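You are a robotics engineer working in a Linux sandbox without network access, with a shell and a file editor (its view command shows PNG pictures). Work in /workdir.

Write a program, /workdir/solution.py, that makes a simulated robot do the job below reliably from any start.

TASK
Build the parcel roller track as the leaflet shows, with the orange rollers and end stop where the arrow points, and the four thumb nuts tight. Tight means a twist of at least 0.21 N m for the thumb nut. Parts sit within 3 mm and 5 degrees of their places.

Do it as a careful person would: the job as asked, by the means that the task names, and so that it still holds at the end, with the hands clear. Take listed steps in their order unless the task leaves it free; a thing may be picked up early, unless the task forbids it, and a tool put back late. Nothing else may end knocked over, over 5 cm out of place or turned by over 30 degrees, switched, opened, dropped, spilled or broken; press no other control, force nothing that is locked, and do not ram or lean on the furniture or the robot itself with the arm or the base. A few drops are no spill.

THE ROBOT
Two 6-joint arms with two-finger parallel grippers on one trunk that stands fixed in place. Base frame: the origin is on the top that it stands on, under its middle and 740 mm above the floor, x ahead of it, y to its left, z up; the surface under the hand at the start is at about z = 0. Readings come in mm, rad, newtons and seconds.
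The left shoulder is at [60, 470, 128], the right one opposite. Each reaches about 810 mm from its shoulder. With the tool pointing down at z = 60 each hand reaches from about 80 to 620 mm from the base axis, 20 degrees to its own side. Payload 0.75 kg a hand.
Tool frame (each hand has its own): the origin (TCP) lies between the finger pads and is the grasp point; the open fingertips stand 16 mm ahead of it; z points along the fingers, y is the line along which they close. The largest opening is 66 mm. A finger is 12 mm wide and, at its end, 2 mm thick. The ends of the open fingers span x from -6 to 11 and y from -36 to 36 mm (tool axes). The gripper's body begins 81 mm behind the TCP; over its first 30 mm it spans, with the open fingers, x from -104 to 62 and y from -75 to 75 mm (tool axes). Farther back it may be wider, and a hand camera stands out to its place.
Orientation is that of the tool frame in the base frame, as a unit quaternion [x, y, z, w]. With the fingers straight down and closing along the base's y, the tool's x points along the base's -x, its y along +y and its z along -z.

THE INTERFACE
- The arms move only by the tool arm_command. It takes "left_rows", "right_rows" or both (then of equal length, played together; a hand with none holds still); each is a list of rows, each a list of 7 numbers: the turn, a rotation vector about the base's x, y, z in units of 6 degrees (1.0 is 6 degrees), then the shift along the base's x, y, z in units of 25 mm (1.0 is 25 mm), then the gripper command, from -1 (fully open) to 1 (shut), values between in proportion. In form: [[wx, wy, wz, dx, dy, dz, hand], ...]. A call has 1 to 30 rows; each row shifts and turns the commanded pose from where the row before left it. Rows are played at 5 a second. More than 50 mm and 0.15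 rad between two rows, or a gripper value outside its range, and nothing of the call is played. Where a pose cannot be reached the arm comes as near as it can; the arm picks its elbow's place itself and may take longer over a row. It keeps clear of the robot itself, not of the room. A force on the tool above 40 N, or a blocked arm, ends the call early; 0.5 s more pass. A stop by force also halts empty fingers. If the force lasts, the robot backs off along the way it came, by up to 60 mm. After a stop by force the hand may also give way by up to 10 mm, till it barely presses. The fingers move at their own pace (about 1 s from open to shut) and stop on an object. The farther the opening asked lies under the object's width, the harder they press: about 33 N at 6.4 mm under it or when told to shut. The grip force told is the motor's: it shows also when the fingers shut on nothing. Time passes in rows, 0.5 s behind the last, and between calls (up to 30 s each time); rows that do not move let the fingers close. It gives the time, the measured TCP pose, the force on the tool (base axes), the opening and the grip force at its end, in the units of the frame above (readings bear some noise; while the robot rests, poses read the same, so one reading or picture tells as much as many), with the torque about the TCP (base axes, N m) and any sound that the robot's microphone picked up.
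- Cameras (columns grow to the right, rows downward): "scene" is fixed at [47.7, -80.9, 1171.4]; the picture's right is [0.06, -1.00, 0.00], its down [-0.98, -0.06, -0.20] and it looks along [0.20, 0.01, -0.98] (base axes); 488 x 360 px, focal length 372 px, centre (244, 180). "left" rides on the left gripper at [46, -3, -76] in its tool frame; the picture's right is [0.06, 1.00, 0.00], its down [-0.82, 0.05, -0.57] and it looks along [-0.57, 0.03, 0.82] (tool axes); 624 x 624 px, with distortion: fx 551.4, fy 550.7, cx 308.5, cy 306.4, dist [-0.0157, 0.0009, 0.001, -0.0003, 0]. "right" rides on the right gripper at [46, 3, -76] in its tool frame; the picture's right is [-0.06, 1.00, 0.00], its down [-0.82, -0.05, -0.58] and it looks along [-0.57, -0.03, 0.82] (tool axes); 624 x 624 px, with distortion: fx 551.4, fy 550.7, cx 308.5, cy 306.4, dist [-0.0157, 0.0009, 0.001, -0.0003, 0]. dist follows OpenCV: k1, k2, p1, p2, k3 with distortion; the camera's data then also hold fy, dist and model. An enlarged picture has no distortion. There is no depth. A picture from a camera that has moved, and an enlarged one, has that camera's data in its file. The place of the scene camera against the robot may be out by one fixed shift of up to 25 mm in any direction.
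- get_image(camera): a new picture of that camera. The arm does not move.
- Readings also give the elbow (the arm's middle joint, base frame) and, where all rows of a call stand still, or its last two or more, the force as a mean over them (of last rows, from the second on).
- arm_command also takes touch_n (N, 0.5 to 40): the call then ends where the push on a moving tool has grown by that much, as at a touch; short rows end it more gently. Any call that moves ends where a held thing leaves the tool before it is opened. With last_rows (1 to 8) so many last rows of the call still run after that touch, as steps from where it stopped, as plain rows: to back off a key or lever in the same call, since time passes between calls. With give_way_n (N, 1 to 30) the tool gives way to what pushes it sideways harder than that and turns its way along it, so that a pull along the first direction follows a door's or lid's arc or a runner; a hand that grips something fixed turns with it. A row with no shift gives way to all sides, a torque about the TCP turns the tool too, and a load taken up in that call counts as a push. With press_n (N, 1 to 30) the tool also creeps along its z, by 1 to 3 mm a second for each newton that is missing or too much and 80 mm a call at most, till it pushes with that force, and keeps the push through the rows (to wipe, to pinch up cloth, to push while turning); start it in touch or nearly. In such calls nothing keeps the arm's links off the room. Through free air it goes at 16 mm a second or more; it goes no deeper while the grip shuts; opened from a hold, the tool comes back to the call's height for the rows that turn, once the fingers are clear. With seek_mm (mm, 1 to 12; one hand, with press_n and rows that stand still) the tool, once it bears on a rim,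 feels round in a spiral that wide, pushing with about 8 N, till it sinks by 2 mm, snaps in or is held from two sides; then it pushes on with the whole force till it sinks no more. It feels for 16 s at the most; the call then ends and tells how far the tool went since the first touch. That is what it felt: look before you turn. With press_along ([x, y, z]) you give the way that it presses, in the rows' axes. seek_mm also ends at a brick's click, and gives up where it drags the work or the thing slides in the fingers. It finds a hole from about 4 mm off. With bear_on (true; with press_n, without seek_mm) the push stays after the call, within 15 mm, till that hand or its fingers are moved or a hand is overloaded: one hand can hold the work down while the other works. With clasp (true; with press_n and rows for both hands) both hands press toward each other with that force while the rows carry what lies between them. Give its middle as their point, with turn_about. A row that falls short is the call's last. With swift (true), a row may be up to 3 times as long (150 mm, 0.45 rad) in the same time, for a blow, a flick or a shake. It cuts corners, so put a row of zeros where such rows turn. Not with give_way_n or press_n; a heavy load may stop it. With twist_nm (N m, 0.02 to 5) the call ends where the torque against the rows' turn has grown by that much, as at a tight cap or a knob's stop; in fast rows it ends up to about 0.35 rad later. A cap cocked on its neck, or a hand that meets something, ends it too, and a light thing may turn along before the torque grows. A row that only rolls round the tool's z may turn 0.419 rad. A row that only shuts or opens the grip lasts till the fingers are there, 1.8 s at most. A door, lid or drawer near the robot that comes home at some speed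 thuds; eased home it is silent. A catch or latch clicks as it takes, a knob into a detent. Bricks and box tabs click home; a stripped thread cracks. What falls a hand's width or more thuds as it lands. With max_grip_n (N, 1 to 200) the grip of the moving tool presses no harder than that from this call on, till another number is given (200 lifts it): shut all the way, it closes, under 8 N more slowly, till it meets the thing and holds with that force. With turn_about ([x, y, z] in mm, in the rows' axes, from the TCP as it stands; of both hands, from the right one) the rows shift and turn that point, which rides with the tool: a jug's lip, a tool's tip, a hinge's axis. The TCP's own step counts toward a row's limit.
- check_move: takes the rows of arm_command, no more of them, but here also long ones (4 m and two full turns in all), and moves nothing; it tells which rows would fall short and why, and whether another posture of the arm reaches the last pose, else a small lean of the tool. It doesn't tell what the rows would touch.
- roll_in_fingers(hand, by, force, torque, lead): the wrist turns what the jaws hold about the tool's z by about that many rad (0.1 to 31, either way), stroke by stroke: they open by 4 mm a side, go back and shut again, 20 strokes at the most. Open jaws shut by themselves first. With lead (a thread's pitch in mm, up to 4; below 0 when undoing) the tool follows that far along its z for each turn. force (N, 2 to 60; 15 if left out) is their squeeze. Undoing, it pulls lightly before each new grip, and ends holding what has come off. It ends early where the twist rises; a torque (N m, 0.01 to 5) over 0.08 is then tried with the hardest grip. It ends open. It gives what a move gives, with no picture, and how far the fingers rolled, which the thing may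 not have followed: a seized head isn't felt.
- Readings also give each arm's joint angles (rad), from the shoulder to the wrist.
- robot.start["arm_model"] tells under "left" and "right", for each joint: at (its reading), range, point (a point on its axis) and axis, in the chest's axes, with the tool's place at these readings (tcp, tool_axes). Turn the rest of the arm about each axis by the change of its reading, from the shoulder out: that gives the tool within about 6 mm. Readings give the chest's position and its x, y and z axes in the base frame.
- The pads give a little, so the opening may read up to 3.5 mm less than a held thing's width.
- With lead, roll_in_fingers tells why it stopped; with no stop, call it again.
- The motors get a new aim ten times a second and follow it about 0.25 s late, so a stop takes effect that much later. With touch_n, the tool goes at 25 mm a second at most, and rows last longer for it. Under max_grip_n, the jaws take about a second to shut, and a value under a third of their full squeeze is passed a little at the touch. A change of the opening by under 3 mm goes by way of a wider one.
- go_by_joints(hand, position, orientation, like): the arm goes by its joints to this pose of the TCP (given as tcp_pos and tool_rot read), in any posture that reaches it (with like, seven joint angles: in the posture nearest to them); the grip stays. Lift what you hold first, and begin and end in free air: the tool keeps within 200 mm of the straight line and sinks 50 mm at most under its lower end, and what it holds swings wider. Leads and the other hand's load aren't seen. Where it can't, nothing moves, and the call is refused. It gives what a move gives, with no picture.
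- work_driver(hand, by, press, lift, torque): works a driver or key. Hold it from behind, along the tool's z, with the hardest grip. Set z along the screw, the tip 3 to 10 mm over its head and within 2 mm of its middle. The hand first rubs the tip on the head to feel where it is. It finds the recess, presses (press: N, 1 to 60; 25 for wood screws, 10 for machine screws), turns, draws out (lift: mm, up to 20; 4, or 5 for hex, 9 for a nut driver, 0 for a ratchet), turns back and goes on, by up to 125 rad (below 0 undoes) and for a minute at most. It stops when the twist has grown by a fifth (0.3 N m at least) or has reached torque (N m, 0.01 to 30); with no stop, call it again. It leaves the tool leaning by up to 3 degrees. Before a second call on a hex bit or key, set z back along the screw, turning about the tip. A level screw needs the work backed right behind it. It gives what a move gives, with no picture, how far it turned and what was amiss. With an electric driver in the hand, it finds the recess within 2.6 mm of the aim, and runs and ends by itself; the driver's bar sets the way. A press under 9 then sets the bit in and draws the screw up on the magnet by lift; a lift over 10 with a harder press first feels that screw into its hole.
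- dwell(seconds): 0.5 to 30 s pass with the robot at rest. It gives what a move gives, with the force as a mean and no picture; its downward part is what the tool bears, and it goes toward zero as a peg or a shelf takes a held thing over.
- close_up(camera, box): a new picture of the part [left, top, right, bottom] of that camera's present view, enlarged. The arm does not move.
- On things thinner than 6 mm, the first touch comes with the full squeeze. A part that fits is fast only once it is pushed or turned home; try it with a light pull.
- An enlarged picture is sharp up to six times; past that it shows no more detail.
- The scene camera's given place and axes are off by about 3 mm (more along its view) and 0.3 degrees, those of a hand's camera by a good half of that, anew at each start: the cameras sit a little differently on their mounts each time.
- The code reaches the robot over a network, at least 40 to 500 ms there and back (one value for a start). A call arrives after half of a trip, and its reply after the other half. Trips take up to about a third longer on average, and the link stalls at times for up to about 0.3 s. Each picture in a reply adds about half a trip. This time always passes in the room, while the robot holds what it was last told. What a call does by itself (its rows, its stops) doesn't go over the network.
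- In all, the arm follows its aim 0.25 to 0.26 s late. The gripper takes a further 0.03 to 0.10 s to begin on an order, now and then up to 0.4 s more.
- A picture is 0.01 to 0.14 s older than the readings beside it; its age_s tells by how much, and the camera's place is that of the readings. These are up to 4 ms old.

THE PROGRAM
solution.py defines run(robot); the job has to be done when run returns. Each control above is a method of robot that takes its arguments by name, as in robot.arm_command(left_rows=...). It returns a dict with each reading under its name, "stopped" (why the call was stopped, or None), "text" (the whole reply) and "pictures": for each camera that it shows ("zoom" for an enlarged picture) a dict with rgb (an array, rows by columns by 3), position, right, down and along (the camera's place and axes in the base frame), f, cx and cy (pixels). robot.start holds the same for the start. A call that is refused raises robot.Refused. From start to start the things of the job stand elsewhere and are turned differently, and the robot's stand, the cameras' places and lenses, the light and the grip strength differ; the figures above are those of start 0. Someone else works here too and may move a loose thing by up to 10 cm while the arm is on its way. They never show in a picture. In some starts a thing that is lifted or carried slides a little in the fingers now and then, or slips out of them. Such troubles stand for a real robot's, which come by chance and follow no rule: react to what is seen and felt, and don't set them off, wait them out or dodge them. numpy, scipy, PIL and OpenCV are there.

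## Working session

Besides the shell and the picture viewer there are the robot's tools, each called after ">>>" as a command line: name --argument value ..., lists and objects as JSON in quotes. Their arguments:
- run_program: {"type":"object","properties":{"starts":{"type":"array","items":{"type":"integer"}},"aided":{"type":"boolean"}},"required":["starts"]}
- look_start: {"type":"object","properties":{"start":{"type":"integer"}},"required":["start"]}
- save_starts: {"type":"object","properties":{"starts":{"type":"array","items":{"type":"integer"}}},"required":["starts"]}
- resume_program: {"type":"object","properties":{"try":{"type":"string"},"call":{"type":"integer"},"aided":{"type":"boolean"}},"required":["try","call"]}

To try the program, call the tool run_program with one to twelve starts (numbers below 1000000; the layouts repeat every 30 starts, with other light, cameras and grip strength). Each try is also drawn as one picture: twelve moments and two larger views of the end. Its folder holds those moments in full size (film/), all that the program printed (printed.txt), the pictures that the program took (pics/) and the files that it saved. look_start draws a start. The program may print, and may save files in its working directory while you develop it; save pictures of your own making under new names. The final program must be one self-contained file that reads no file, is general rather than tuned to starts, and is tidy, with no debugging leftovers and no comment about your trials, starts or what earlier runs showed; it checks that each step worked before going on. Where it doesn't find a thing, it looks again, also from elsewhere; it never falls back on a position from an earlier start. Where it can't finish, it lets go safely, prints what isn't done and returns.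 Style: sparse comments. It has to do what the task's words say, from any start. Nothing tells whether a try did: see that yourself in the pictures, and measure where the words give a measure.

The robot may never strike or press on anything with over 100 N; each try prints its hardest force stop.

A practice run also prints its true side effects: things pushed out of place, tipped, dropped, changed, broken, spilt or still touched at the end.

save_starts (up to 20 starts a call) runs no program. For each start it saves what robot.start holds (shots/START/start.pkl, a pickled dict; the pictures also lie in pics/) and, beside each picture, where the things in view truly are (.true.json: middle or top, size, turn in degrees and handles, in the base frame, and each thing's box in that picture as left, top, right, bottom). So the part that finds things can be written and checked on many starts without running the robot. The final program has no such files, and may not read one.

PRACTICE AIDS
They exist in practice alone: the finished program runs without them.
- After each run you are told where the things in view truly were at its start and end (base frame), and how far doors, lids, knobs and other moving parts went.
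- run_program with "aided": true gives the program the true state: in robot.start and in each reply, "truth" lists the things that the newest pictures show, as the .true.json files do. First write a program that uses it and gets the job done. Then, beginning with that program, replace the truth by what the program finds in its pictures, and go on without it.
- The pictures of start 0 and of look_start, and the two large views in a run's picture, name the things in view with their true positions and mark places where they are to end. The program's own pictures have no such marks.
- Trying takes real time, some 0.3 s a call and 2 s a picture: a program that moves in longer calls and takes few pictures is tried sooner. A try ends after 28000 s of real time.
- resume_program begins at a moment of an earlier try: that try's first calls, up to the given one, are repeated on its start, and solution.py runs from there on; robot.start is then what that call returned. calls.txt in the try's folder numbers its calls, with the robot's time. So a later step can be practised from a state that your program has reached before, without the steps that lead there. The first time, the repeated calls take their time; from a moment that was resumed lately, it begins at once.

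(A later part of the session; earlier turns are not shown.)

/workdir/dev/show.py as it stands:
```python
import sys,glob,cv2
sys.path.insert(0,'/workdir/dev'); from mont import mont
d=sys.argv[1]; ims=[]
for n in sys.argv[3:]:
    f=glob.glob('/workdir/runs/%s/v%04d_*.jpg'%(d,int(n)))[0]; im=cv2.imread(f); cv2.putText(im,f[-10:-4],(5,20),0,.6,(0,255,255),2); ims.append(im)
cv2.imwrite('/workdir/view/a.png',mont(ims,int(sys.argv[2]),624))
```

```bash
cd /workdir; grep -E "^(==|DROP|Try|  pick|  inst|Left|Trace|   thread|   \[)|acquire.*True" runs/039_start21/log.txt | grep -v "torque grew" | head -120 | cut -c1-170
```

```text
== spacer call 709 t 0 lost ['spacer']
   acquire spacer True [345.  48.  -0.]
  pick spacer at [345.  48.   0.] cost 7.7: left x-2 face0 tilt20 goal [-142.   60.   57.]
== spacer call 767 t 1117 lost []
  pick spacer at [425.   4.   0.] cost 6.2: right x0 face0 tilt10 goal [-142.  -60.   57.]
== nut call 802 t 1164 lost []
  pick nut at [405. -45.  -0.] cost 4.9: right x0 face0 tilt0 goal [-142.   60.   69.]
   thread True z 75.9 [ 0.3  4.2 -7.9]
== nut call 895 t 1328 lost []
  pick nut at [466. 188.  -0.] cost 4.5: left x0 face0 tilt0 goal [142. -60.  69.]
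DROP nut [450.  57. 135.] tilt 31
Trying again: dropped for practice
== nut call 916 t 1359 lost ['nut']
   acquire nut True [522.  59.  15.]
Trying again: a thumb nut is not to be found
== nut call 1004 t 1496 lost ['nut']
   acquire nut True [522.  59.  15.]
   acquire nut True [529.  58.  13.]
Trying again: no arm can bring a thumb nut to its place
== nut call 1032 t 1548 lost []
Trying again: no arm can bring a thumb nut to its place
== nut call 1046 t 1569 lost []
Trying again: no arm can bring a thumb nut to its place
== nut call 1057 t 1585 lost []
Trying again: no arm can bring a thumb nut to its place
== nut call 1068 t 1601 lost []
Trying again: no arm can bring a thumb nut to its place
== nut call 1079 t 1617 lost []
Trying again: no arm can bring a thumb nut to its place
== nut call 1090 t 1634 lost []
Trying again: no arm can bring a thumb nut to its place
== nut call 1101 t 1650 lost []
Trying again: no arm can bring a thumb nut to its place
== nut call 1112 t 1666 lost []
Trying again: no arm can bring a thumb nut to its place
== nut call 1123 t 1683 lost []
Trying again: no arm can bring a thumb nut to its place
== nut call 1134 t 1699 lost []
Trying again: no arm can bring a thumb nut to its place
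== nut call 1145 t 1716 lost []
Trying again: no arm can bring a thumb nut to its place
== nut call 1156 t 1733 lost []
Trying again: no arm can bring a thumb nut to its place
== nut call 1167 t 1749 lost []
Trying again: no arm can bring a thumb nut to its place
== nut call 1178 t 1766 lost []
Trying again: no arm can bring a thumb nut to its place
== nut call 1189 t 1782 lost []
Trying again: no arm can bring a thumb nut to its place
== nut call 1200 t 1799 lost []
Trying again: no arm can bring a thumb nut to its place
== nut call 1211 t 1815 lost []
Trying again: no arm can bring a thumb nut to its place
== nut call 1222 t 1832 lost []
Trying again: no arm can bring a thumb nut to its place
== nut call 1233 t 1849 lost []
Trying again: no arm can bring a thumb nut to its place
== nut call 1244 t 1866 lost []
Trying again: no arm can bring a thumb nut to its place
== nut call 1258 t 1887 lost []
Trying again: no arm can bring a thumb nut to its place
== nut call 1269 t 1903 lost []
Trying again: no arm can bring a thumb nut to its place
== nut call 1280 t 1920 lost []
Trying again: no arm can bring a thumb nut to its place
== nut call 1291 t 1937 lost []
Trying again: no arm can bring a thumb nut to its place
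== nut call 1302 t 1953 lost []
Trying again: no arm can bring a thumb nut to its place
== nut call 1313 t 1970 lost []
Trying again: no arm can bring a thumb nut to its place
== nut call 1324 t 1986 lost []
Trying again: no arm can bring a thumb nut to its place
== nut call 1335 t 2002 lost []
Trying again: no arm can bring a thumb nut to its place
== nut call 1349 t 2022 lost []
Trying again: no arm can bring a thumb nut to its place
== nut call 1360 t 2039 lost []
Trying again: no arm can bring a thumb nut to its place
== nut call 1374 t 2059 lost []
Trying again: no arm can bring a thumb nut to its place
== nut call 1385 t 2076 lost []
Trying again: no arm can bring a thumb nut to its place
== nut call 1399 t 2096 lost []
Trying again: no arm can bring a thumb nut to its place
== nut call 1410 t 2112 lost []
Trying again: no arm can bring a thumb nut to its place
== nut call 1421 t 2129 lost []
Trying again: no arm can bring a thumb nut to its place
== nut call 1432 t 2146 lost []
Trying again: no arm can bring a thumb nut to its place
== nut call 1443 t 2162 lost []
Trying again: no arm can bring a thumb nut to its place
== nut call 1454 t 2179 lost []
Trying again: no arm can bring a thumb nut to its place
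== nut call 1465 t 2196 lost []
Trying again: no arm can bring a thumb nut to its place
== nut call 1476 t 2212 lost []
Trying again: no arm can bring a thumb nut to its place
== nut call 1487 t 2229 lost []
Trying again: no arm can bring a thumb nut to its place
== nut call 1498 t 2246 lost []
Trying again: no arm can bring a thumb nut to its place
== nut call 1509 t 2262 lost []
Trying again: no arm can bring a thumb nut to its place
== nut call 1520 t 2279 lost []
Trying again: no arm can bring a thumb nut to its place
== nut call 1531 t 2296 lost []
Trying again: no arm can bring a thumb nut to its place
== nut call 1542 t 2313 lost []
Trying again: no arm can bring a thumb nut to its place
== nut call 1553 t 2329 lost []
Trying again: no arm can bring a thumb nut to its place
== nut call 1564 t 2346 lost []
Trying again: no arm can bring a thumb nut to its place
== nut call 1575 t 2363 lost []
Trying again: no arm can bring a thumb nut to its place
== nut call 1586 t 2380 lost []
Trying again: no arm can bring a thumb nut to its place
== nut call 1597 t 2396 lost []
```

```bash
cd /workdir; grep -A32 "== nut call 916" runs/039_start21/log.txt | cut -c1-150 | head -14;  grep -A16 "== nut call 1004" runs/039_start21/log.txt | cut -c1-150; ls runs/039_start21 | grep -E "^v10[0-3]" | tr '\n' ' '
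```

```text
== nut call 916 t 1359 lost ['nut']
   v919 l sh0.66 bed(242.2 8.9 85.95)  low:rai0.42
   acquire nut False [459.  54.   0.]
   v922 l sh0.64 bed(242.1 8.8 85.97)  low:bed0.30
   acquire nut False [459.  54.   0.]
   v932 s sh0.67 bed(242.0 8.8 85.97)  low:rai0.36 rai0.30 ora0.19 ste0.30 nut0.46
   acquire nut True [522.  59.  15.]
   v936 l sh0.22 bed(242.0 8.8 85.97) nut 46:0.07 low:nut0.07
   acquire nut False [522.  59.  15.]
   v939 l sh0.05 bed(242.0 8.8 85.97) nut 45:0.09 low:nut0.09
   acquire nut False [522.  59.  15.]
   v942 l sh0.00 bed(242.0 8.8 85.97)  low:
   v945 l sh0.00 bed(242.0 8.8 85.97)  low:
   v948 l sh0.00 bed(242.0 8.8 85.97)  low:
== nut call 1004 t 1496 lost ['nut']
   v1013 s sh0.69 bed(241.9 8.8 85.98)  low:rai0.26 rai0.31 ste0.27 nut0.45
   acquire nut True [522.  59.  15.]
   v1017 l sh0.22 bed(241.9 8.8 85.98) nut 46:0.10 low:nut0.10 nut0.48
   acquire nut False [522.  59.  15.]
   v1020 l sh0.01 bed(241.9 8.8 85.98) nut 45:0.01 low:nut0.01
   acquire nut True [529.  58.  13.]
   v1024 r sh0.57 bed(241.9 8.8 85.98)  low:bed0.28 rai0.23 nut0.49
   acquire nut False [ 423. -159.   -0.]
   v1027 l sh0.24 bed(241.9 8.8 85.98) nut 42:0.40 low:nut0.40
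   acquire nut False [529.  58.  13.]
   v1030 l sh0.58 bed(241.9 8.8 85.98) nut 46:0.39 low:bed0.50 rai0.01 ste0.43 nut0.39
Trying again: no arm can bring a thumb nut to its place
== nut call 1032 t 1548 lost []
   v1035 r sh0.55 bed(241.8 8.8 85.98)  low:bed0.19 rai0.11
   v1038 l sh0.07 bed(241.8 8.8 85.98) nut 42:0.13 low:nut0.13
   acquire nut False [529.  58.  13.]
v1002_r.jpg v1013_s.jpg v1017_l.jpg v1020_l.jpg v1024_r.jpg v1027_l.jpg v1030_l.jpg v1035_r.jpg v1038_l.jpg 
```

```bash
cd /workdir; python3 dev/show.py 039_start21 3 919 922 936 1020 1027 1030
```

```text
(no output)
```

View /workdir/view/a.png

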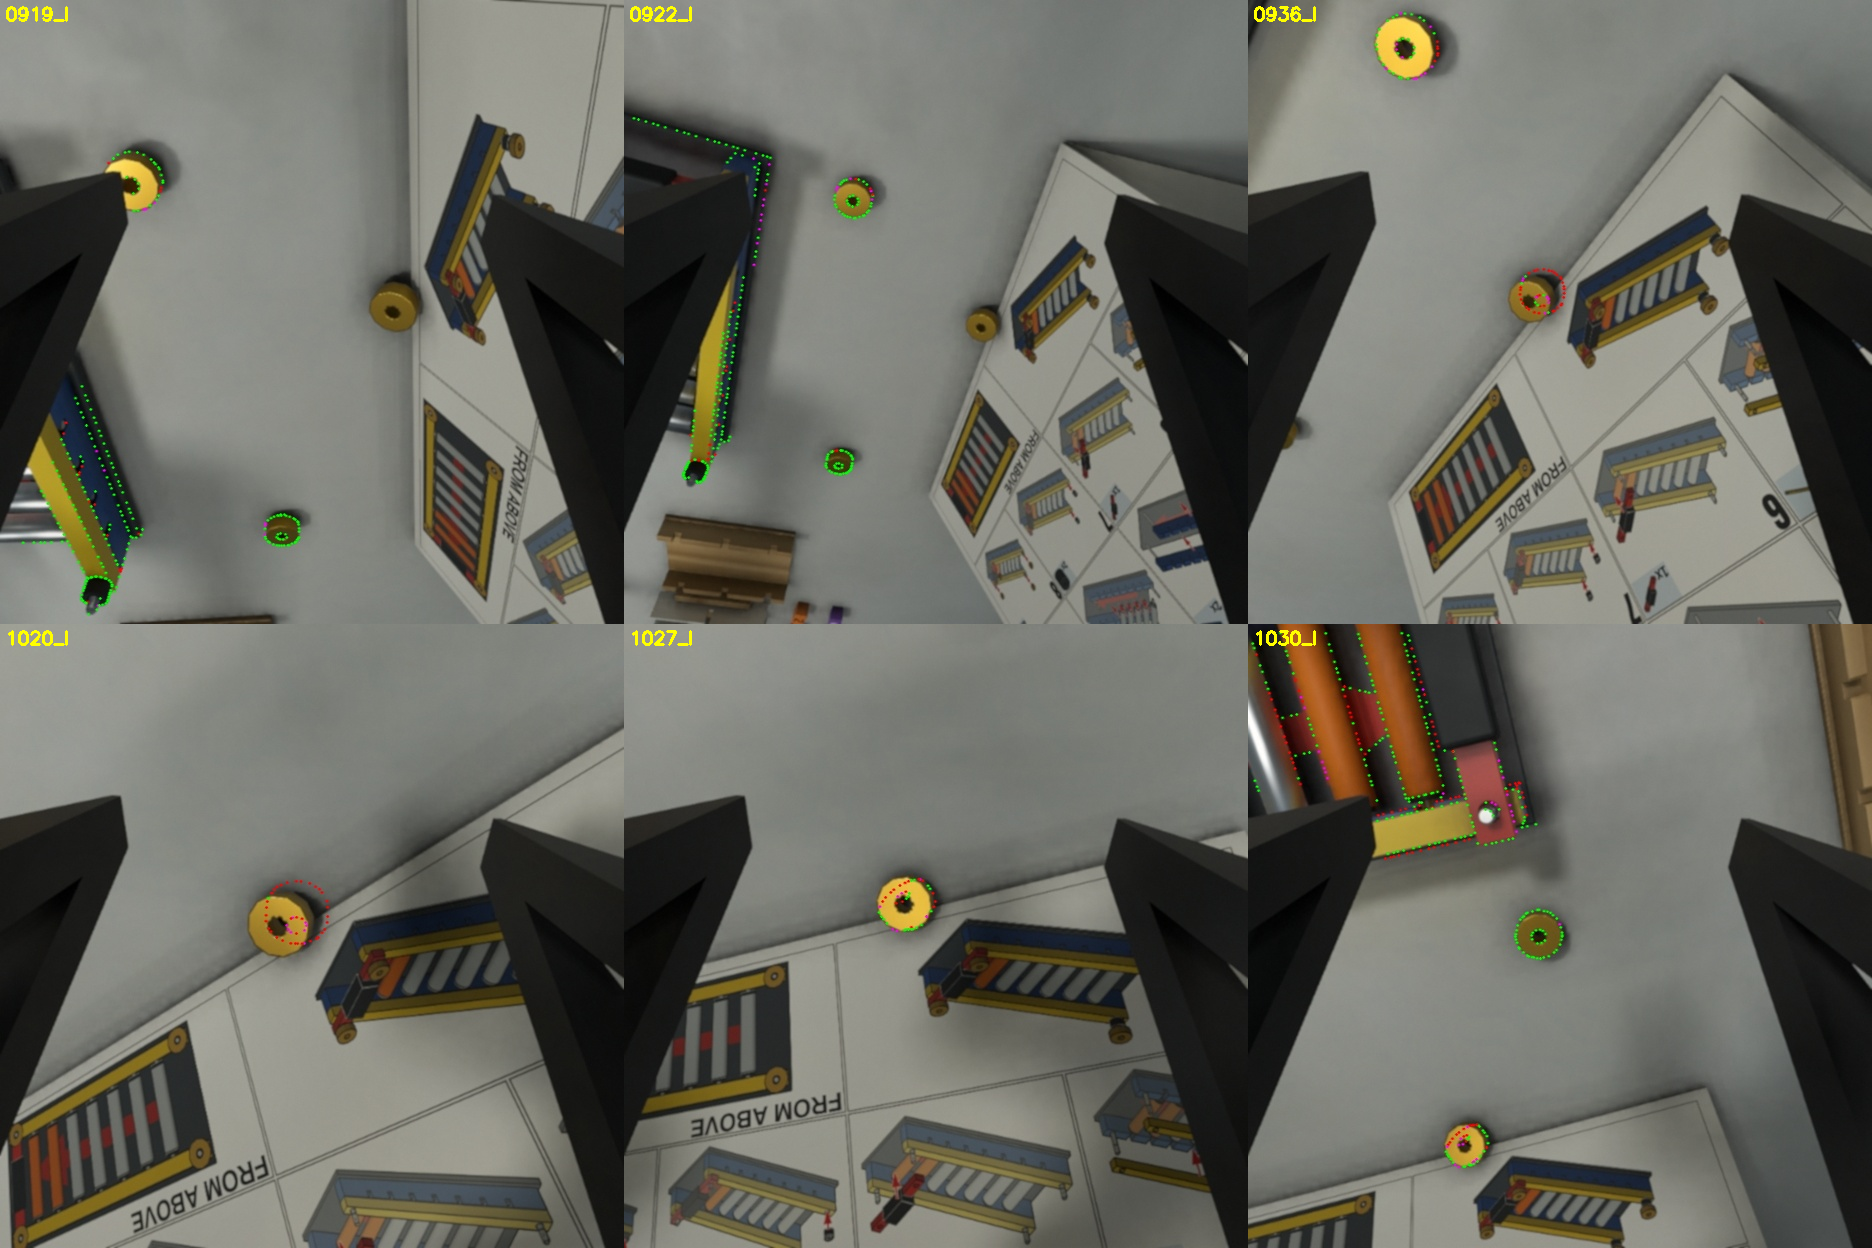

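```bash
cd /workdir; wc -l src/*.py; ls runs | tail -30; df -h . | tail -1
```

```text
    93 src/a_base.py
   208 src/b_shapes.py
   187 src/c_view.py
   184 src/d_arm.py
   360 src/e_world.py
   239 src/f_find.py
   280 src/g_plan.py
   196 src/h_rig.py
   651 src/i_job.py
  2398 total
032_start2
033_start1
033_start14
033_start16
033_start19
033_start20
033_start21
033_start3
033_start4
033_start5
033_start6
033_start7
033_start8
034_start4
035_start10
035_start16
035_start21
035_start22
035_start23
035_start24
035_start25
035_start26
035_start27
035_start28
035_start29
035_start7
036_start28
037_start21
038_start21
039_start21
/dev/vda        252G   17G   65G  21% /
```

```bash
cd /workdir; cat src/a_base.py src/b_shapes.py src/c_view.py
```

```text
"""Builds the parcel roller track. Lengths are in mm, angles in rad."""
import os
from collections import namedtuple

os.environ.setdefault('OPENBLAS_NUM_THREADS', '1')

import cv2
import numpy as np
from scipy.linalg import block_diag
from scipy.optimize import linear_sum_assignment
from scipy.spatial import ConvexHull
from scipy.spatial.transform import Rotation

cv2.setNumThreads(1)
PI = np.pi
DEG = PI / 180


# ---------------------------------------------------------------- poses

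def pose(p=(0, 0, 0), R=None):
    T = np.eye(4)
    T[:3, 3] = p
    if R is not None:
        T[:3, :3] = R
    return T


def turn(axis, angle):
    """Rotation about x, y or z, or a stack of them."""
    i, j = {'x': (1, 2), 'y': (2, 0), 'z': (0, 1)}[axis]
    T = np.tile(np.eye(4), np.shape(angle) + (1, 1))
    T[..., i, i] = T[..., j, j] = np.cos(angle)
    T[..., j, i] = np.sin(angle)
    T[..., i, j] = -np.sin(angle)
    return T


def shift(x=0., y=0., z=0.):
    return pose((x, y, z))


def flat(x, y, z, yaw):
    return shift(x, y, z) @ turn('z', yaw)


def inv(T):
    return np.linalg.inv(T)


def exp6(x):
    return pose(x[:3], cv2.Rodrigues(np.array(x[3:], float))[0])


def log6(T):
    return np.r_[T[:3, 3], Rotation.from_matrix(T[:3, :3]).as_rotvec()]


def apply(T, X):
    return np.asarray(X, float) @ np.swapaxes(T[..., :3, :3], -1, -2) + (T[:3, 3] if T.ndim == 2 else T[..., None, :3, 3])


def adjoint(T):
    """Maps a small motion in the frame T to the same motion about the base's origin."""
    R, A = T[:3, :3], np.zeros((6, 6))
    A[:3, :3] = A[3:, 3:] = R
    A[:3, 3:] = np.cross(T[:3, 3], R.T).T
    return A


def norm(v):
    return np.linalg.norm(v, axis=-1)


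def unit(v):
    return v / np.maximum(norm(v), 1e-12)[..., None]


def wrap(a):
    return (a + PI) % (2 * PI) - PI


def yaw_of(T):
    return np.arctan2(T[1, 0], T[0, 0])


def between(A, B, t):
    """Poses on the straight way from A to B."""
    d = log6(inv(A) @ B)
    return np.array([A @ exp6(d * k) for k in t])


DOWN = turn('y', PI)


# ---------------------------------------------------------------- the kit

TABLE, GREY, RED, BLUE, YELLOW, BLACK, STEEL, ORANGE, WOOD, BRASS, ROBOT, HOLE = range(12)
CORNER, ROD, DECAL = range(3)
# Under its thread, a stud widens in a step.
STUD_X, STUD_Y, STUD_TOP, STUD_STEP = 142., 60., 78., 62.7
PITCH, TIGHT, FIRM = 1.25, .21, .36
NOTCHES = 36. * np.arange(-3, 4)
RACK_HEIGHT = 23.6
AXES = {'x': np.eye(3)[[1, 2, 0]], 'y': np.array([[1., 0, 0], [0, 0, 1], [0, -1, 0]]), 'z': np.eye(3)}


def circle(r, centre=(0, 0), n=32):
    a = np.arange(n) * 2 * PI / n
    return r * np.c_[np.cos(a), np.sin(a)] + centre


def rect(x0, x1, y0, y1):
    return np.array([[x0, y0], [x1, y0], [x1, y1], [x0, y1]], float)


def prism(poly, lo, hi, axis='z'):
    return np.array([[*p, z] for p in poly for z in (lo, hi)]) @ AXES[axis]


class Shape:
    """Convex solids, which hide and block, and the edges that a camera sees."""

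    def __init__(self, rough=.17):
        self.solids, self.edges, self.boxes, self.rounding = [], [], [], []
        self.rough = rough

    def solid(self, points, material, axis='z', radius=0.):
        planes = np.unique(ConvexHull(points).equations.round(5), axis=0)
        self.solids.append((planes[:, :3], -planes[:, 3], material))
        self.boxes.append([np.min(points, 0), np.max(points, 0)])
        self.rounding.append((AXES[axis], radius))
        return self

    def edge(self, a, b, n1, n2, material, kind, radius=0.):
        self.edges.append(np.r_[a, b, n1, n2, material, kind, radius])

    def outline(self, poly, lo, hi, material, radius, axis='z', sides=True, bottom=True):
        M = AXES[axis]
        d = unit(np.roll(poly, -1, 0) - poly)
        n = np.c_[d[:, 1], -d[:, 0], 0 * d[:, 0]] @ M
        for i, (a, b) in enumerate(zip(poly, np.roll(poly, -1, 0))):
            for z, face in [(hi, M[2])] + [(lo, -M[2])] * bottom:
                self.edge(np.r_[a, z] @ M, np.r_[b, z] @ M, n[i], face, material, CORNER, radius)
            if sides and d[i - 1, 0] * d[i, 1] > d[i - 1, 1] * d[i, 0]:
                self.edge(np.r_[a, lo] @ M, np.r_[a, hi] @ M, n[i - 1], n[i], material, CORNER, radius)
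        return self

    def box(self, x, y, height, material, radius, bottom=True):
        poly = rect(-x, x, -y, y)
        return self.solid(prism(poly, 0, height), material).outline(poly, 0, height, material, radius, bottom=bottom)

    def rod(self, r, lo, hi, material, radius, centre=(0, 0), axis='z'):
        M = AXES[axis]
        self.solid(prism(circle(1.02 * r, centre, 12), lo, hi, axis), material, axis, r)
        for a, b in (lo, hi), (hi, lo):
            self.edge(np.r_[centre, a] @ M, np.r_[centre, b] @ M, M[0], M[1], material, ROD, r)
        return self if radius is None else self.outline(circle(r, centre), lo, hi, material, radius, axis, sides=False)

    def stud(self, centre):
        rim = np.c_[circle(3, centre, 24), np.full(24, STUD_TOP)]
        for a, b in zip(rim, np.roll(rim, -1, 0)):
            self.edge(a, b, unit(np.cross(unit(b - a), [0, 0, 1]) + [0, 0, 1]), [0, 0, 1], STEEL, CORNER)
        return self.rod(3.9, 10, STUD_TOP - 2, STEEL, None, centre).solid(prism(circle(3.1, centre, 8), 70, STUD_TOP), STEEL)

    def decal(self, poly, z, material, up=1):
        for a, b in zip(poly, np.roll(poly, -1, 0)):
            d = unit(b - a)
            self.edge(np.r_[a, z], np.r_[b, z], [0, 0, up], [d[1], -d[0], 0], material, DECAL)
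        return self

    def holes(self, r, xs, top):
        for x in xs:
            self.decal(circle(r, (x, 0)), top, HOLE).decal(circle(r, (x, 0)), 0, HOLE, -1)
        return self

    def done(self):
        self.boxes = np.array(self.boxes)
        self.lo, self.hi = self.boxes[:, 0].min(0), self.boxes[:, 1].max(0)
        self.middle, self.size = (self.lo + self.hi) / 2, norm(self.hi - self.lo) / 2
        if self.edges:
            E = np.array(self.edges)
            length = norm(E[:, 3:6] - E[:, :3])
            n = np.maximum(1, length.round()).astype(int)
            t = np.concatenate([(np.arange(k) + .5) / k for k in n])[:, None]
            self.E, self.step = np.repeat(E, n, 0), np.repeat(length / n, n)
            self.X = self.E[:, :3] * (1 - t) + self.E[:, 3:6] * t
            self.tangent = unit(self.E[:, 3:6] - self.E[:, :3])
            self.rank = np.arange(len(t)) * 0.6180339887 % 1
            self.skin = self.X[self.rank < self.step / 12]
        return self

    def contour(self, k, eye):
        """The edge points k seen from eye: place, outward direction, whether shown, whether an inner crease."""
        E, X = self.E[k], self.X[k]
        n1, n2, kind, r = E[:, 6:9], E[:, 9:12], E[:, 13:14], E[:, 14:]
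        v = unit(eye - X)
        f1, f2 = (n1 * v).sum(1, keepdims=True), (n2 * v).sum(1, keepdims=True)
        crease = (kind == CORNER) & (f1 > 0) & (f2 > 0)
        out = unit(np.cross(self.tangent[k], v))
        side = (out * np.where(crease, n1 - n2, np.where(kind == DECAL, n2, n1 + n2))).sum(1, keepdims=True)
        out = np.where((side < 0) & (kind != ROD), -out, out)
        shown = (kind == ROD) | (f1 > .15 * (kind == DECAL)) | (kind == CORNER) & (f2 > 0)
        X = X - (kind == CORNER) * r * (n1 + n2) / (1 + (n1 * n2).sum(1, keepdims=True))
        shown &= ~crease | ~np.isin(E[:, 12:13], (BLACK, BRASS))
        return X + r * np.where(crease, unit(n1 + n2), out), out, shown[:, 0], crease[:, 0]


def bed_shape():
    arrow = np.array([[-108.3, -10], [52.7, -10], [52.7, -29.7], [113.1, 0], [52.7, 29.7], [52.7, 10], [-108.3, 10]])
    s = Shape().box(160, 75, 10, GREY, .9, bottom=False).decal(arrow, 10.35, RED)
    s.solid(prism(arrow[[0, 1, 5, 6]], 1, 10.35), RED).solid(prism(arrow[2:5], 1, 10.35), RED)
    for centre in rect(-STUD_X, STUD_X, -STUD_Y, STUD_Y):
        s.stud(centre)
    return s.done()


def rail_shape():
    w, c, floor = 3.5, 1.5, 19.7
    poly = [(-156, 0), (156, 0), (156, 30)]
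    for x in NOTCHES[::-1]:
        poly += [(x + w + c, 30), (x + w, 30 - c), (x + w, floor), (x - w, floor), (x - w, 30 - c), (x - w - c, 30)]
    s = Shape().outline(np.array(poly + [(-156, 30)], float), -9, 9, BLUE, .55, 'y')
    s.solid(prism(rect(-156, 156, -9, 9), 0, floor), BLUE)
    for a, b in zip(np.r_[-156, NOTCHES + w], np.r_[NOTCHES - w, 156]):
        tooth = [(a, floor), (b, floor), (b, 30 - c), (b - c * (b < 156), 30), (a + c * (a > -156), 30), (a, 30 - c)]
        s.solid(prism(tooth, -9, 9, 'y'), BLUE)
    return s.holes(4.75, (-STUD_X, STUD_X), 30).done()


def roller_shape(material):
    s = Shape(.25).rod(10, -46.1, 46.1, material, .6, axis='x').rod(9, -49.1, 49.1, BLACK, .4, axis='x')
    return s.rod(3, -66, 66, STEEL, .4, axis='x').done()


def nut_shape():
    head = circle(14, n=12) @ turn('z', 15 * DEG)[:2, :2]
    s = Shape(.3).solid(prism(head, 5, 15), BRASS, radius=14).outline(head, 5, 15, BRASS, .3)
    return s.rod(7.7, 0, 5, BRASS, .1).holes(4.3, [0], 15).done()


def block(x0, x1, y0, y1, z0, z1, material=ROBOT, shape=None):
    return (shape or Shape()).solid(prism(rect(x0, x1, y0, y1), z0, z1), material)


SHAPES = {
    'bed': bed_shape(),
    'rail': rail_shape(),
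    'steel': roller_shape(STEEL),
    'orange': roller_shape(ORANGE),
    'bar': Shape().box(156, 8, 16, YELLOW, .5).holes(4.75, (-STUD_X, STUD_X), 16).done(),
    'stop': Shape().box(74, 9, 12, RED, .5).box(30, 13, 24, BLACK, 3, bottom=False).holes(4.75, (-STUD_Y, STUD_Y), 12).done(),
    'spacer': Shape().rod(9.5, 0, 12, BLACK, .4).holes(4.65, [0], 12).done(),
    'nut': nut_shape(),
}
COUNT = {'bed': 1, 'rail': 2, 'bar': 2, 'stop': 1, 'orange': 2, 'steel': 5, 'nut': 4, 'spacer': 2}
NAMES = {'rail': 'notched rail', 'steel': 'steel roller', 'orange': 'brake roller', 'bar': 'guide bar', 'stop': 'end stop',
         'spacer': 'spacer', 'nut': 'thumb nut'}
GOALS = {
    'rail': [shift(0, y, 10.6) for y in (-STUD_Y, STUD_Y)],
    'steel': [flat(x, 0, 33.3, PI / 2) for x in NOTCHES[:5]],
    'orange': [flat(x, 0, 33.3, PI / 2) for x in NOTCHES[5:]],
    'bar': [shift(0, y, 40.6) for y in (-STUD_Y, STUD_Y)],
    'stop': [flat(STUD_X, 0, 56.6, PI / 2)],
    'spacer': [shift(-STUD_X, y, 56.6) for y in (-STUD_Y, STUD_Y)],
    'nut': [shift(x, y, 68.6) for x, y in rect(-STUD_X, STUD_X, -STUD_Y, STUD_Y)],
}
ROLLERS, ROUND = ('steel', 'orange'), ('spacer', 'nut')
BEAMS = {'rail': BLUE, 'bar': YELLOW, 'stop': RED}
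# For each kind, the sections to hold it by: width, bottom, top, the fingertips' height over the bottom, offsets along it.
SECTIONS = {'rail': [(18, 0, 30, 6, (0, 18, -18, 54, -54, 90, -90))], 'bar': [(16, 0, 16, 4, (0, 18, -18, 54, -54, 90, -90))],
            'stop': [(26, 0, 24, 5, (0, 12, -12)), (18, 0, 12, 3, (48, -48))], 'steel': [(20, -10, 10, 2, (0,))],
            'orange': [(20, -10, 10, 2, (0,))], 'spacer': [(19, 0, 12, 2.5, (0,))], 'nut': [(27, 0, 15, 3, (0,))]}
RACK = block(-66, 66, -29, 29, 0, 6, WOOD)
RACK = block(52, 62, -29, 29, 0, 27, WOOD, block(-62, -52, -29, 29, 0, 27, WOOD, RACK)).done()
MAST = Shape().rod(50, 0, 55, ROBOT, None).rod(37, 0, 105, ROBOT, None).rod(19, 0, 700, ROBOT, None).done()
FOOT = Shape().rod(112, 0, 40, ROBOT, None).rod(62, 0, 175, ROBOT, None).done()
LEAFLET = block(0, 150, -216, 216, 0, 320).done()

# A finger's cross-sections in the tool frame: z, x from, x to, inner y, outer y.
FINGER = np.array([[16, -3, 8, 0, 2], [-36, -22, 24, 3.8, 23.5], [-54, -29, 29, 5.3, 26.5], [-81, -21, 21, 7, 26.5]])
PALM = block(-30, 30, -77, 77, -125, -81, shape=block(-40, 40, -40, 40, -245, -125))
PALM = block(-128, -30, -26, 26, -142, -84, shape=block(30, 62, -12, 12, -92, -66, shape=PALM)).done()
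LINK = block(-36, 36, -36, 36, 0, 300, shape=block(-60, 60, -50, 50, -55, 55)).done()


def rests(kind):
    """How a round part may lie: upright, on its head, or on its side."""
    across, _, height = SECTIONS[kind][0][:3]
    ways = [(height / 2, tilt, yaw) for tilt in (0, 180) for yaw in (0, 10, -10)][:6 if kind == 'nut' else 1]
    ways += [(across / 2, 90, yaw) for yaw in range(0, 360, 20)]
    return [flat(0, 0, z, yaw * DEG) @ turn('y', tilt * DEG) @ shift(z=-height / 2) for z, tilt, yaw in ways]


def finger_shape(side, grow=1.2):
    points = [[x, side * y, z + grow] for z, x0, x1, y0, y1 in FINGER
              for x in (x0 - grow, x1 + grow) for y in (y0 - grow / 2, y1 + grow)]
    return Shape().solid(np.array(points), ROBOT).done()


FINGERS = {side: finger_shape(side) for side in (-1, 1)}


# ---------------------------------------------------------------- pictures

# For each material, the ranges of log(red/green), log(blue/green) and brightness, with the table as white.
LOOK = np.float32([
    [-.12, .16, -.22, .12, .40, 1.5],
    [-.20, .08, -.08, .20, .12, .72],
    [.60, 1.5, -.30, .20, .15, 1.1],
    [-.95, -.25, .35, 1.0, .08, .95],
    [.03, .36, -1.5, -.55, .20, 1.3],
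    [-.20, .20, -.20, .20, .00, .36],
    [-.25, .30, -.45, .25, .22, 2.2],
    [.50, 1.1, -1.3, -.45, .20, 1.2],
    [.12, .42, -.58, -.22, .18, 1.1],
    [.15, .55, -1.5, -.55, .18, 1.3],
    [-.20, .20, -.20, .20, .00, .45],
    [-2., 2.0, -2.0, 2.0, .00, 2.0]])


def traits(colour):
    q = np.log(np.maximum(colour, 0) + np.float32(.04))
    return q[..., 0] - q[..., 1], q[..., 2] - q[..., 1], (colour[..., 0] + colour[..., 1] + colour[..., 2]) / 3


def likeness(seen, material, give=(.12, .12, .1)):
    B = LOOK[material]
    return np.exp(-.5 * sum((np.maximum(np.maximum(B[..., 2 * i] - t, t - B[..., 2 * i + 1]), 0) / give[i]) ** 2
                            for i, t in enumerate(seen)))


def cast(eye, rays, bodies):
    """Depth, material and body that each ray meets first."""
    depth = eye[2] / np.maximum(-rays[:, 2], 1e-6)
    material, who = np.zeros(len(rays), int), np.full(len(rays), -1)
    ahead = unit(rays)
    for i, (shape, T) in enumerate(bodies):
        c = apply(T, shape.middle) - eye
        k = np.flatnonzero(ahead @ c >= np.sqrt(c @ c - shape.size ** 2)) if norm(c) > shape.size else np.arange(len(rays))
        o, d = (eye - T[:3, 3]) @ T[:3, :3], rays[k] @ T[:3, :3] + 1e-9
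        t0, t1 = (shape.lo - o) / d, (shape.hi - o) / d
        inside = np.maximum(np.minimum(t0, t1).max(1), 0) < np.maximum(t0, t1).min(1)
        k, d = k[inside], d[inside]
        for normals, offsets, m in shape.solids if len(k) else ():
            slope = normals @ d.T + 1e-12
            t = (offsets - normals @ o)[:, None] / slope
            near, far = np.where(slope < 0, t, 0).max(0), np.where(slope > 0, t, 1e9).min(0)
            hit = (near > 0) & (near < far) & (near < depth[k])
            depth[k[hit]], material[k[hit]], who[k[hit]] = near[hit], m, i
    return depth, material, who


class View:
    def __init__(self, camera, picture):
        self.camera, self.rgb = camera, np.asarray(picture['rgb'], np.uint8)
        self.size = np.array(self.rgb.shape[1::-1])
        self.f = np.array([picture['f'], picture.get('fy') or picture['f']], float)
        self.c = np.array([picture['cx'], picture['cy']]) - .5
        self.k = np.zeros(5) if picture.get('dist') is None else np.array(picture['dist'], float)
        U, _, V = np.linalg.svd(np.c_[picture['right'], picture['down'], picture['along']])
        self.given = pose(picture['position'], U @ V)

    def pixels(self, Xc):
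        x = Xc[..., :2] / np.maximum(Xc[..., 2:], 1e-3)
        r2, p = np.minimum((x * x).sum(-1, keepdims=True), 4), self.k[[3, 2]]
        return (x * (1 + r2 * (self.k[0] + r2 * self.k[1]) + 2 * (x @ p)[..., None]) + r2 * p) * self.f + self.c

    def rays(self, u):
        x = np.c_[(u - self.c) / self.f, np.ones(len(u))]
        for _ in range(2):
            x[:, :2] += (u - self.pixels(x)) / self.f
        return x

    def within(self, u, margin=4):
        return ((u >= margin) & (u <= self.size - 1 - margin)).all(-1)

    def balance(self, Tc, bodies, white):
        """Scales the colours so that the table is white; gives the table's colour."""
        u = np.stack(np.meshgrid(*[np.linspace(3, n - 4, 36).astype(int) for n in self.size]), -1).reshape(-1, 2)
        rays = self.rays(u) @ Tc[:3, :3].T
        depth, _, who = cast(Tc[:3, 3], rays, bodies)
        X = Tc[:3, 3] + rays * depth[:, None]
        colour = self.rgb[u[:, 1], u[:, 0]] + 1.
        tinted = colour / (white if white is not None else colour.mean())
        plain = (who < 0) & (abs(X[:, 0] - 280) < 280) & (abs(X[:, 1]) < 560) & (colour.min(1) > 12)
        plain &= np.ptp(tinted, axis=1) < (.35 if white is None else .18) * tinted.mean(1)
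        if white is not None:
            plain &= tinted.mean(1) > .68
        if plain.sum() > 60 or white is None:
            colour = colour[plain if plain.any() else ...]
            level = colour.sum(1)
            white = np.median(colour[(level >= np.percentile(level, 55)) & (level <= np.percentile(level, 92))], 0)
        self.image = (self.rgb / white).astype(np.float32)
        return white

    def samples(self, Tc, bodies, wanted, gap=7):
        """Points on those edges of the wanted bodies that this picture should show."""
        found = [np.zeros((0, 12))]
        for i in wanted:
            shape, T = bodies[i]
            M = inv(Tc) @ T
            centre = apply(M, shape.middle)
            reach = shape.size * self.f[0] / max(centre[2] - shape.size, 1)
            if centre[2] < -shape.size or centre[2] > shape.size and not self.within(self.pixels(centre), -1.5 * reach):
                continue
            spacing = np.clip(shape.size * self.f[0] / max(centre[2], 20) / 8, 2, gap)
            k = np.flatnonzero(shape.rank < self.f[0] / np.maximum(apply(M, shape.X)[:, 2], 20) * shape.step / spacing)
            X, out, shown, crease = shape.contour(k, inv(M)[:3, 3])
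            Xc = apply(M, X)
            u = self.pixels(Xc)
            along = 10 * (self.pixels(apply(M, X + .1 * shape.tangent[k])) - u)
            n = unit(along[:, ::-1] * [1, -1])
            n *= np.sign(((self.pixels(apply(M, X + .1 * out)) - u) * n).sum(1, keepdims=True))
            keep = shown & (Xc[:, 2] > 20) & self.within(u) & (shape.rank[k] < norm(along) * shape.step[k] / spacing)
            found.append(np.c_[np.full(len(k), i), X, u, n, Xc[:, 2], crease, shape.E[k, 12:14]][keep])
        A = np.vstack(found)
        body, u, n, z, material, kind = A[:, 0], A[:, 4:6], A[:, 6:8], A[:, 8], A[:, 10], A[:, 11]
        off = n * np.maximum(2.5, .6 * self.f[0] / z)[:, None]
        depth, met, who = (a.reshape(3, -1) for a in
                           cast(Tc[:3, 3], self.rays(np.vstack([u - off, u + off, u])) @ Tc[:3, :3].T, bodies))
        keep = (who[0] == body) & ((met[0] == material) | (kind == DECAL)) & ((met[1] == material) == (A[:, 9] > 0))
        keep &= (depth[2] > z - np.where(kind == ROD, 12, 4)) & ((depth[1] > z - 3) | (who[1] == body))
        S = dict(body=body.astype(int), X=A[:, 1:4], u=u, n=n, z=z, inner=material.astype(int), outer=met[1])
        return {name: a[keep] for name, a in S.items()}

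    def match(self, S, u, reach):
        """Looks across each sample for its edge, up to reach pixels from u; gives the offsets and how well they fit."""
        R = int(np.ceil(reach.max()))
        k = np.arange(-R - 3, R + 4, dtype=np.float32)
        u, n = np.float32(u), np.float32(S['n'])
        P = sum(cv2.remap(self.image, u[:, :1] + n[:, :1] * k + a * n[:, 1:], u[:, 1:] + n[:, 1:] * k - a * n[:, :1],
                          cv2.INTER_LINEAR, borderMode=cv2.BORDER_REPLICATE) for a in (-1.2, 0, 1.2)) / 3
        slope = np.sqrt(((P[:, 2:] - P[:, :-2]) ** 2).sum(2)) / 2
        before, g, after = slope[:, 1:-3], slope[:, 2:-2], slope[:, 3:-1]
        i, j = np.nonzero((g >= before) & (g > after) & (g > .012) & (abs(k[3:-3]) <= reach[:, None] + .5))
        inner, outer, beyond = S['inner'][i], S['outer'][i], traits(P[i, j + 6])
        fits = likeness(beyond, outer)
        distinct = (inner != outer) & (inner != STEEL) & (inner != HOLE) & (outer != STEEL)
        fits = np.where(distinct, np.maximum(fits, .3) * (1.05 - likeness(beyond, inner) * (1 - fits)),
                        np.maximum(fits, .3 * (inner == STEEL)))
        fits *= likeness(traits(P[i, j]), inner) * g[i, j] / (g[i, j] + .04)
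        score = np.zeros(g.shape)
        score[i, j] = fits * np.exp(-.6 * (k[3:-3][j] / reach[i]) ** 2)
        i, j = np.arange(len(g)), score.argmax(1)
        a, b, c = before[i, j], g[i, j], after[i, j]
        return j - R + np.clip(.5 * (a - c) / np.minimum(a - 2 * b + c, -1e-6), -.5, .5), score[i, j] * (score[i, j] > .08)

    def best_shift(self, sets, reach):
        """Of several sets of samples, the one that a shift of up to reach pixels lays best on the picture."""
        step = int(np.clip(reach // 16, 2, 6))
        R = int(reach // step) + 1
        small = traits(cv2.resize(self.image, None, fx=1 / step, fy=1 / step, interpolation=cv2.INTER_AREA))
        maps = [np.pad(likeness(small, m), R + 4, constant_values=.3) for m in range(HOLE)]
        best = (-1, 0, np.zeros(2))
        for index, S in enumerate(sets):
            k = np.flatnonzero((S['inner'] != S['outer']) & (S['inner'] != HOLE))
            k = k[::len(k) // 300 + 1]
            a, b = ((S['u'][k] + s * (step + 1) * S['n'][k] + .5) // step + 4 for s in (-1, 1))
            total = np.zeros((2 * R + 1,) * 2)
            for (x, y), (p, q), m in zip(a.astype(int), b.astype(int), S['inner'][k]):
                total += maps[m][y:y + 2 * R + 1, x:x + 2 * R + 1] * (1 - maps[m][q:q + 2 * R + 1, p:p + 2 * R + 1])
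            total /= len(k) + 10
            if total.max() > best[0]:
                best = (total.max(), index, (np.array(np.unravel_index(total.argmax(), total.shape))[::-1] - R) * step)
        return best

    def from_above(self, Tc, xs, ys, z):
        """The picture laid on the level plane at height z, and where it covers that plane."""
        M = inv(Tc).astype(np.float32)
        Xc = np.float32(xs)[:, None, None] * M[:3, 0] + np.float32(ys)[None, :, None] * M[:3, 1] + (z * M[:3, 2] + M[:3, 3])
        u = self.pixels(Xc).astype(np.float32)
        return cv2.remap(self.image, u, None, cv2.INTER_LINEAR), self.within(u, 1) & (Xc[..., 2] > 30)


def stitch(whole, tiles):
    """One large picture from enlarged parts of a fixed camera's view."""
    views = [View('scene', t) for t in tiles]
    f = views[0].f[0]
    corners = np.array([[(-v.c * f / v.f), ((v.size - v.c) * f / v.f)] for v in views])
    centre, size = -corners[:, 0].min(0), np.ptp(corners.reshape(-1, 2), axis=0).astype(int)
    rgb = np.zeros((size[1], size[0], 3), np.uint8)
    for v in [View('scene', whole)] + views:
        s = f / v.f[0]
        M = np.c_[s * np.eye(2), centre - s * v.c]
        cover = cv2.warpAffine(np.full(v.rgb.shape[:2], 255, np.uint8), M, tuple(size)) == 255
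        rgb[cover] = cv2.warpAffine(v.rgb, M, tuple(size), flags=cv2.INTER_CUBIC, borderMode=cv2.BORDER_REPLICATE)[cover]
    return View('scene', dict(whole, rgb=rgb, f=f, fy=f, dist=None, cx=centre[0] + .5, cy=centre[1] + .5))
```

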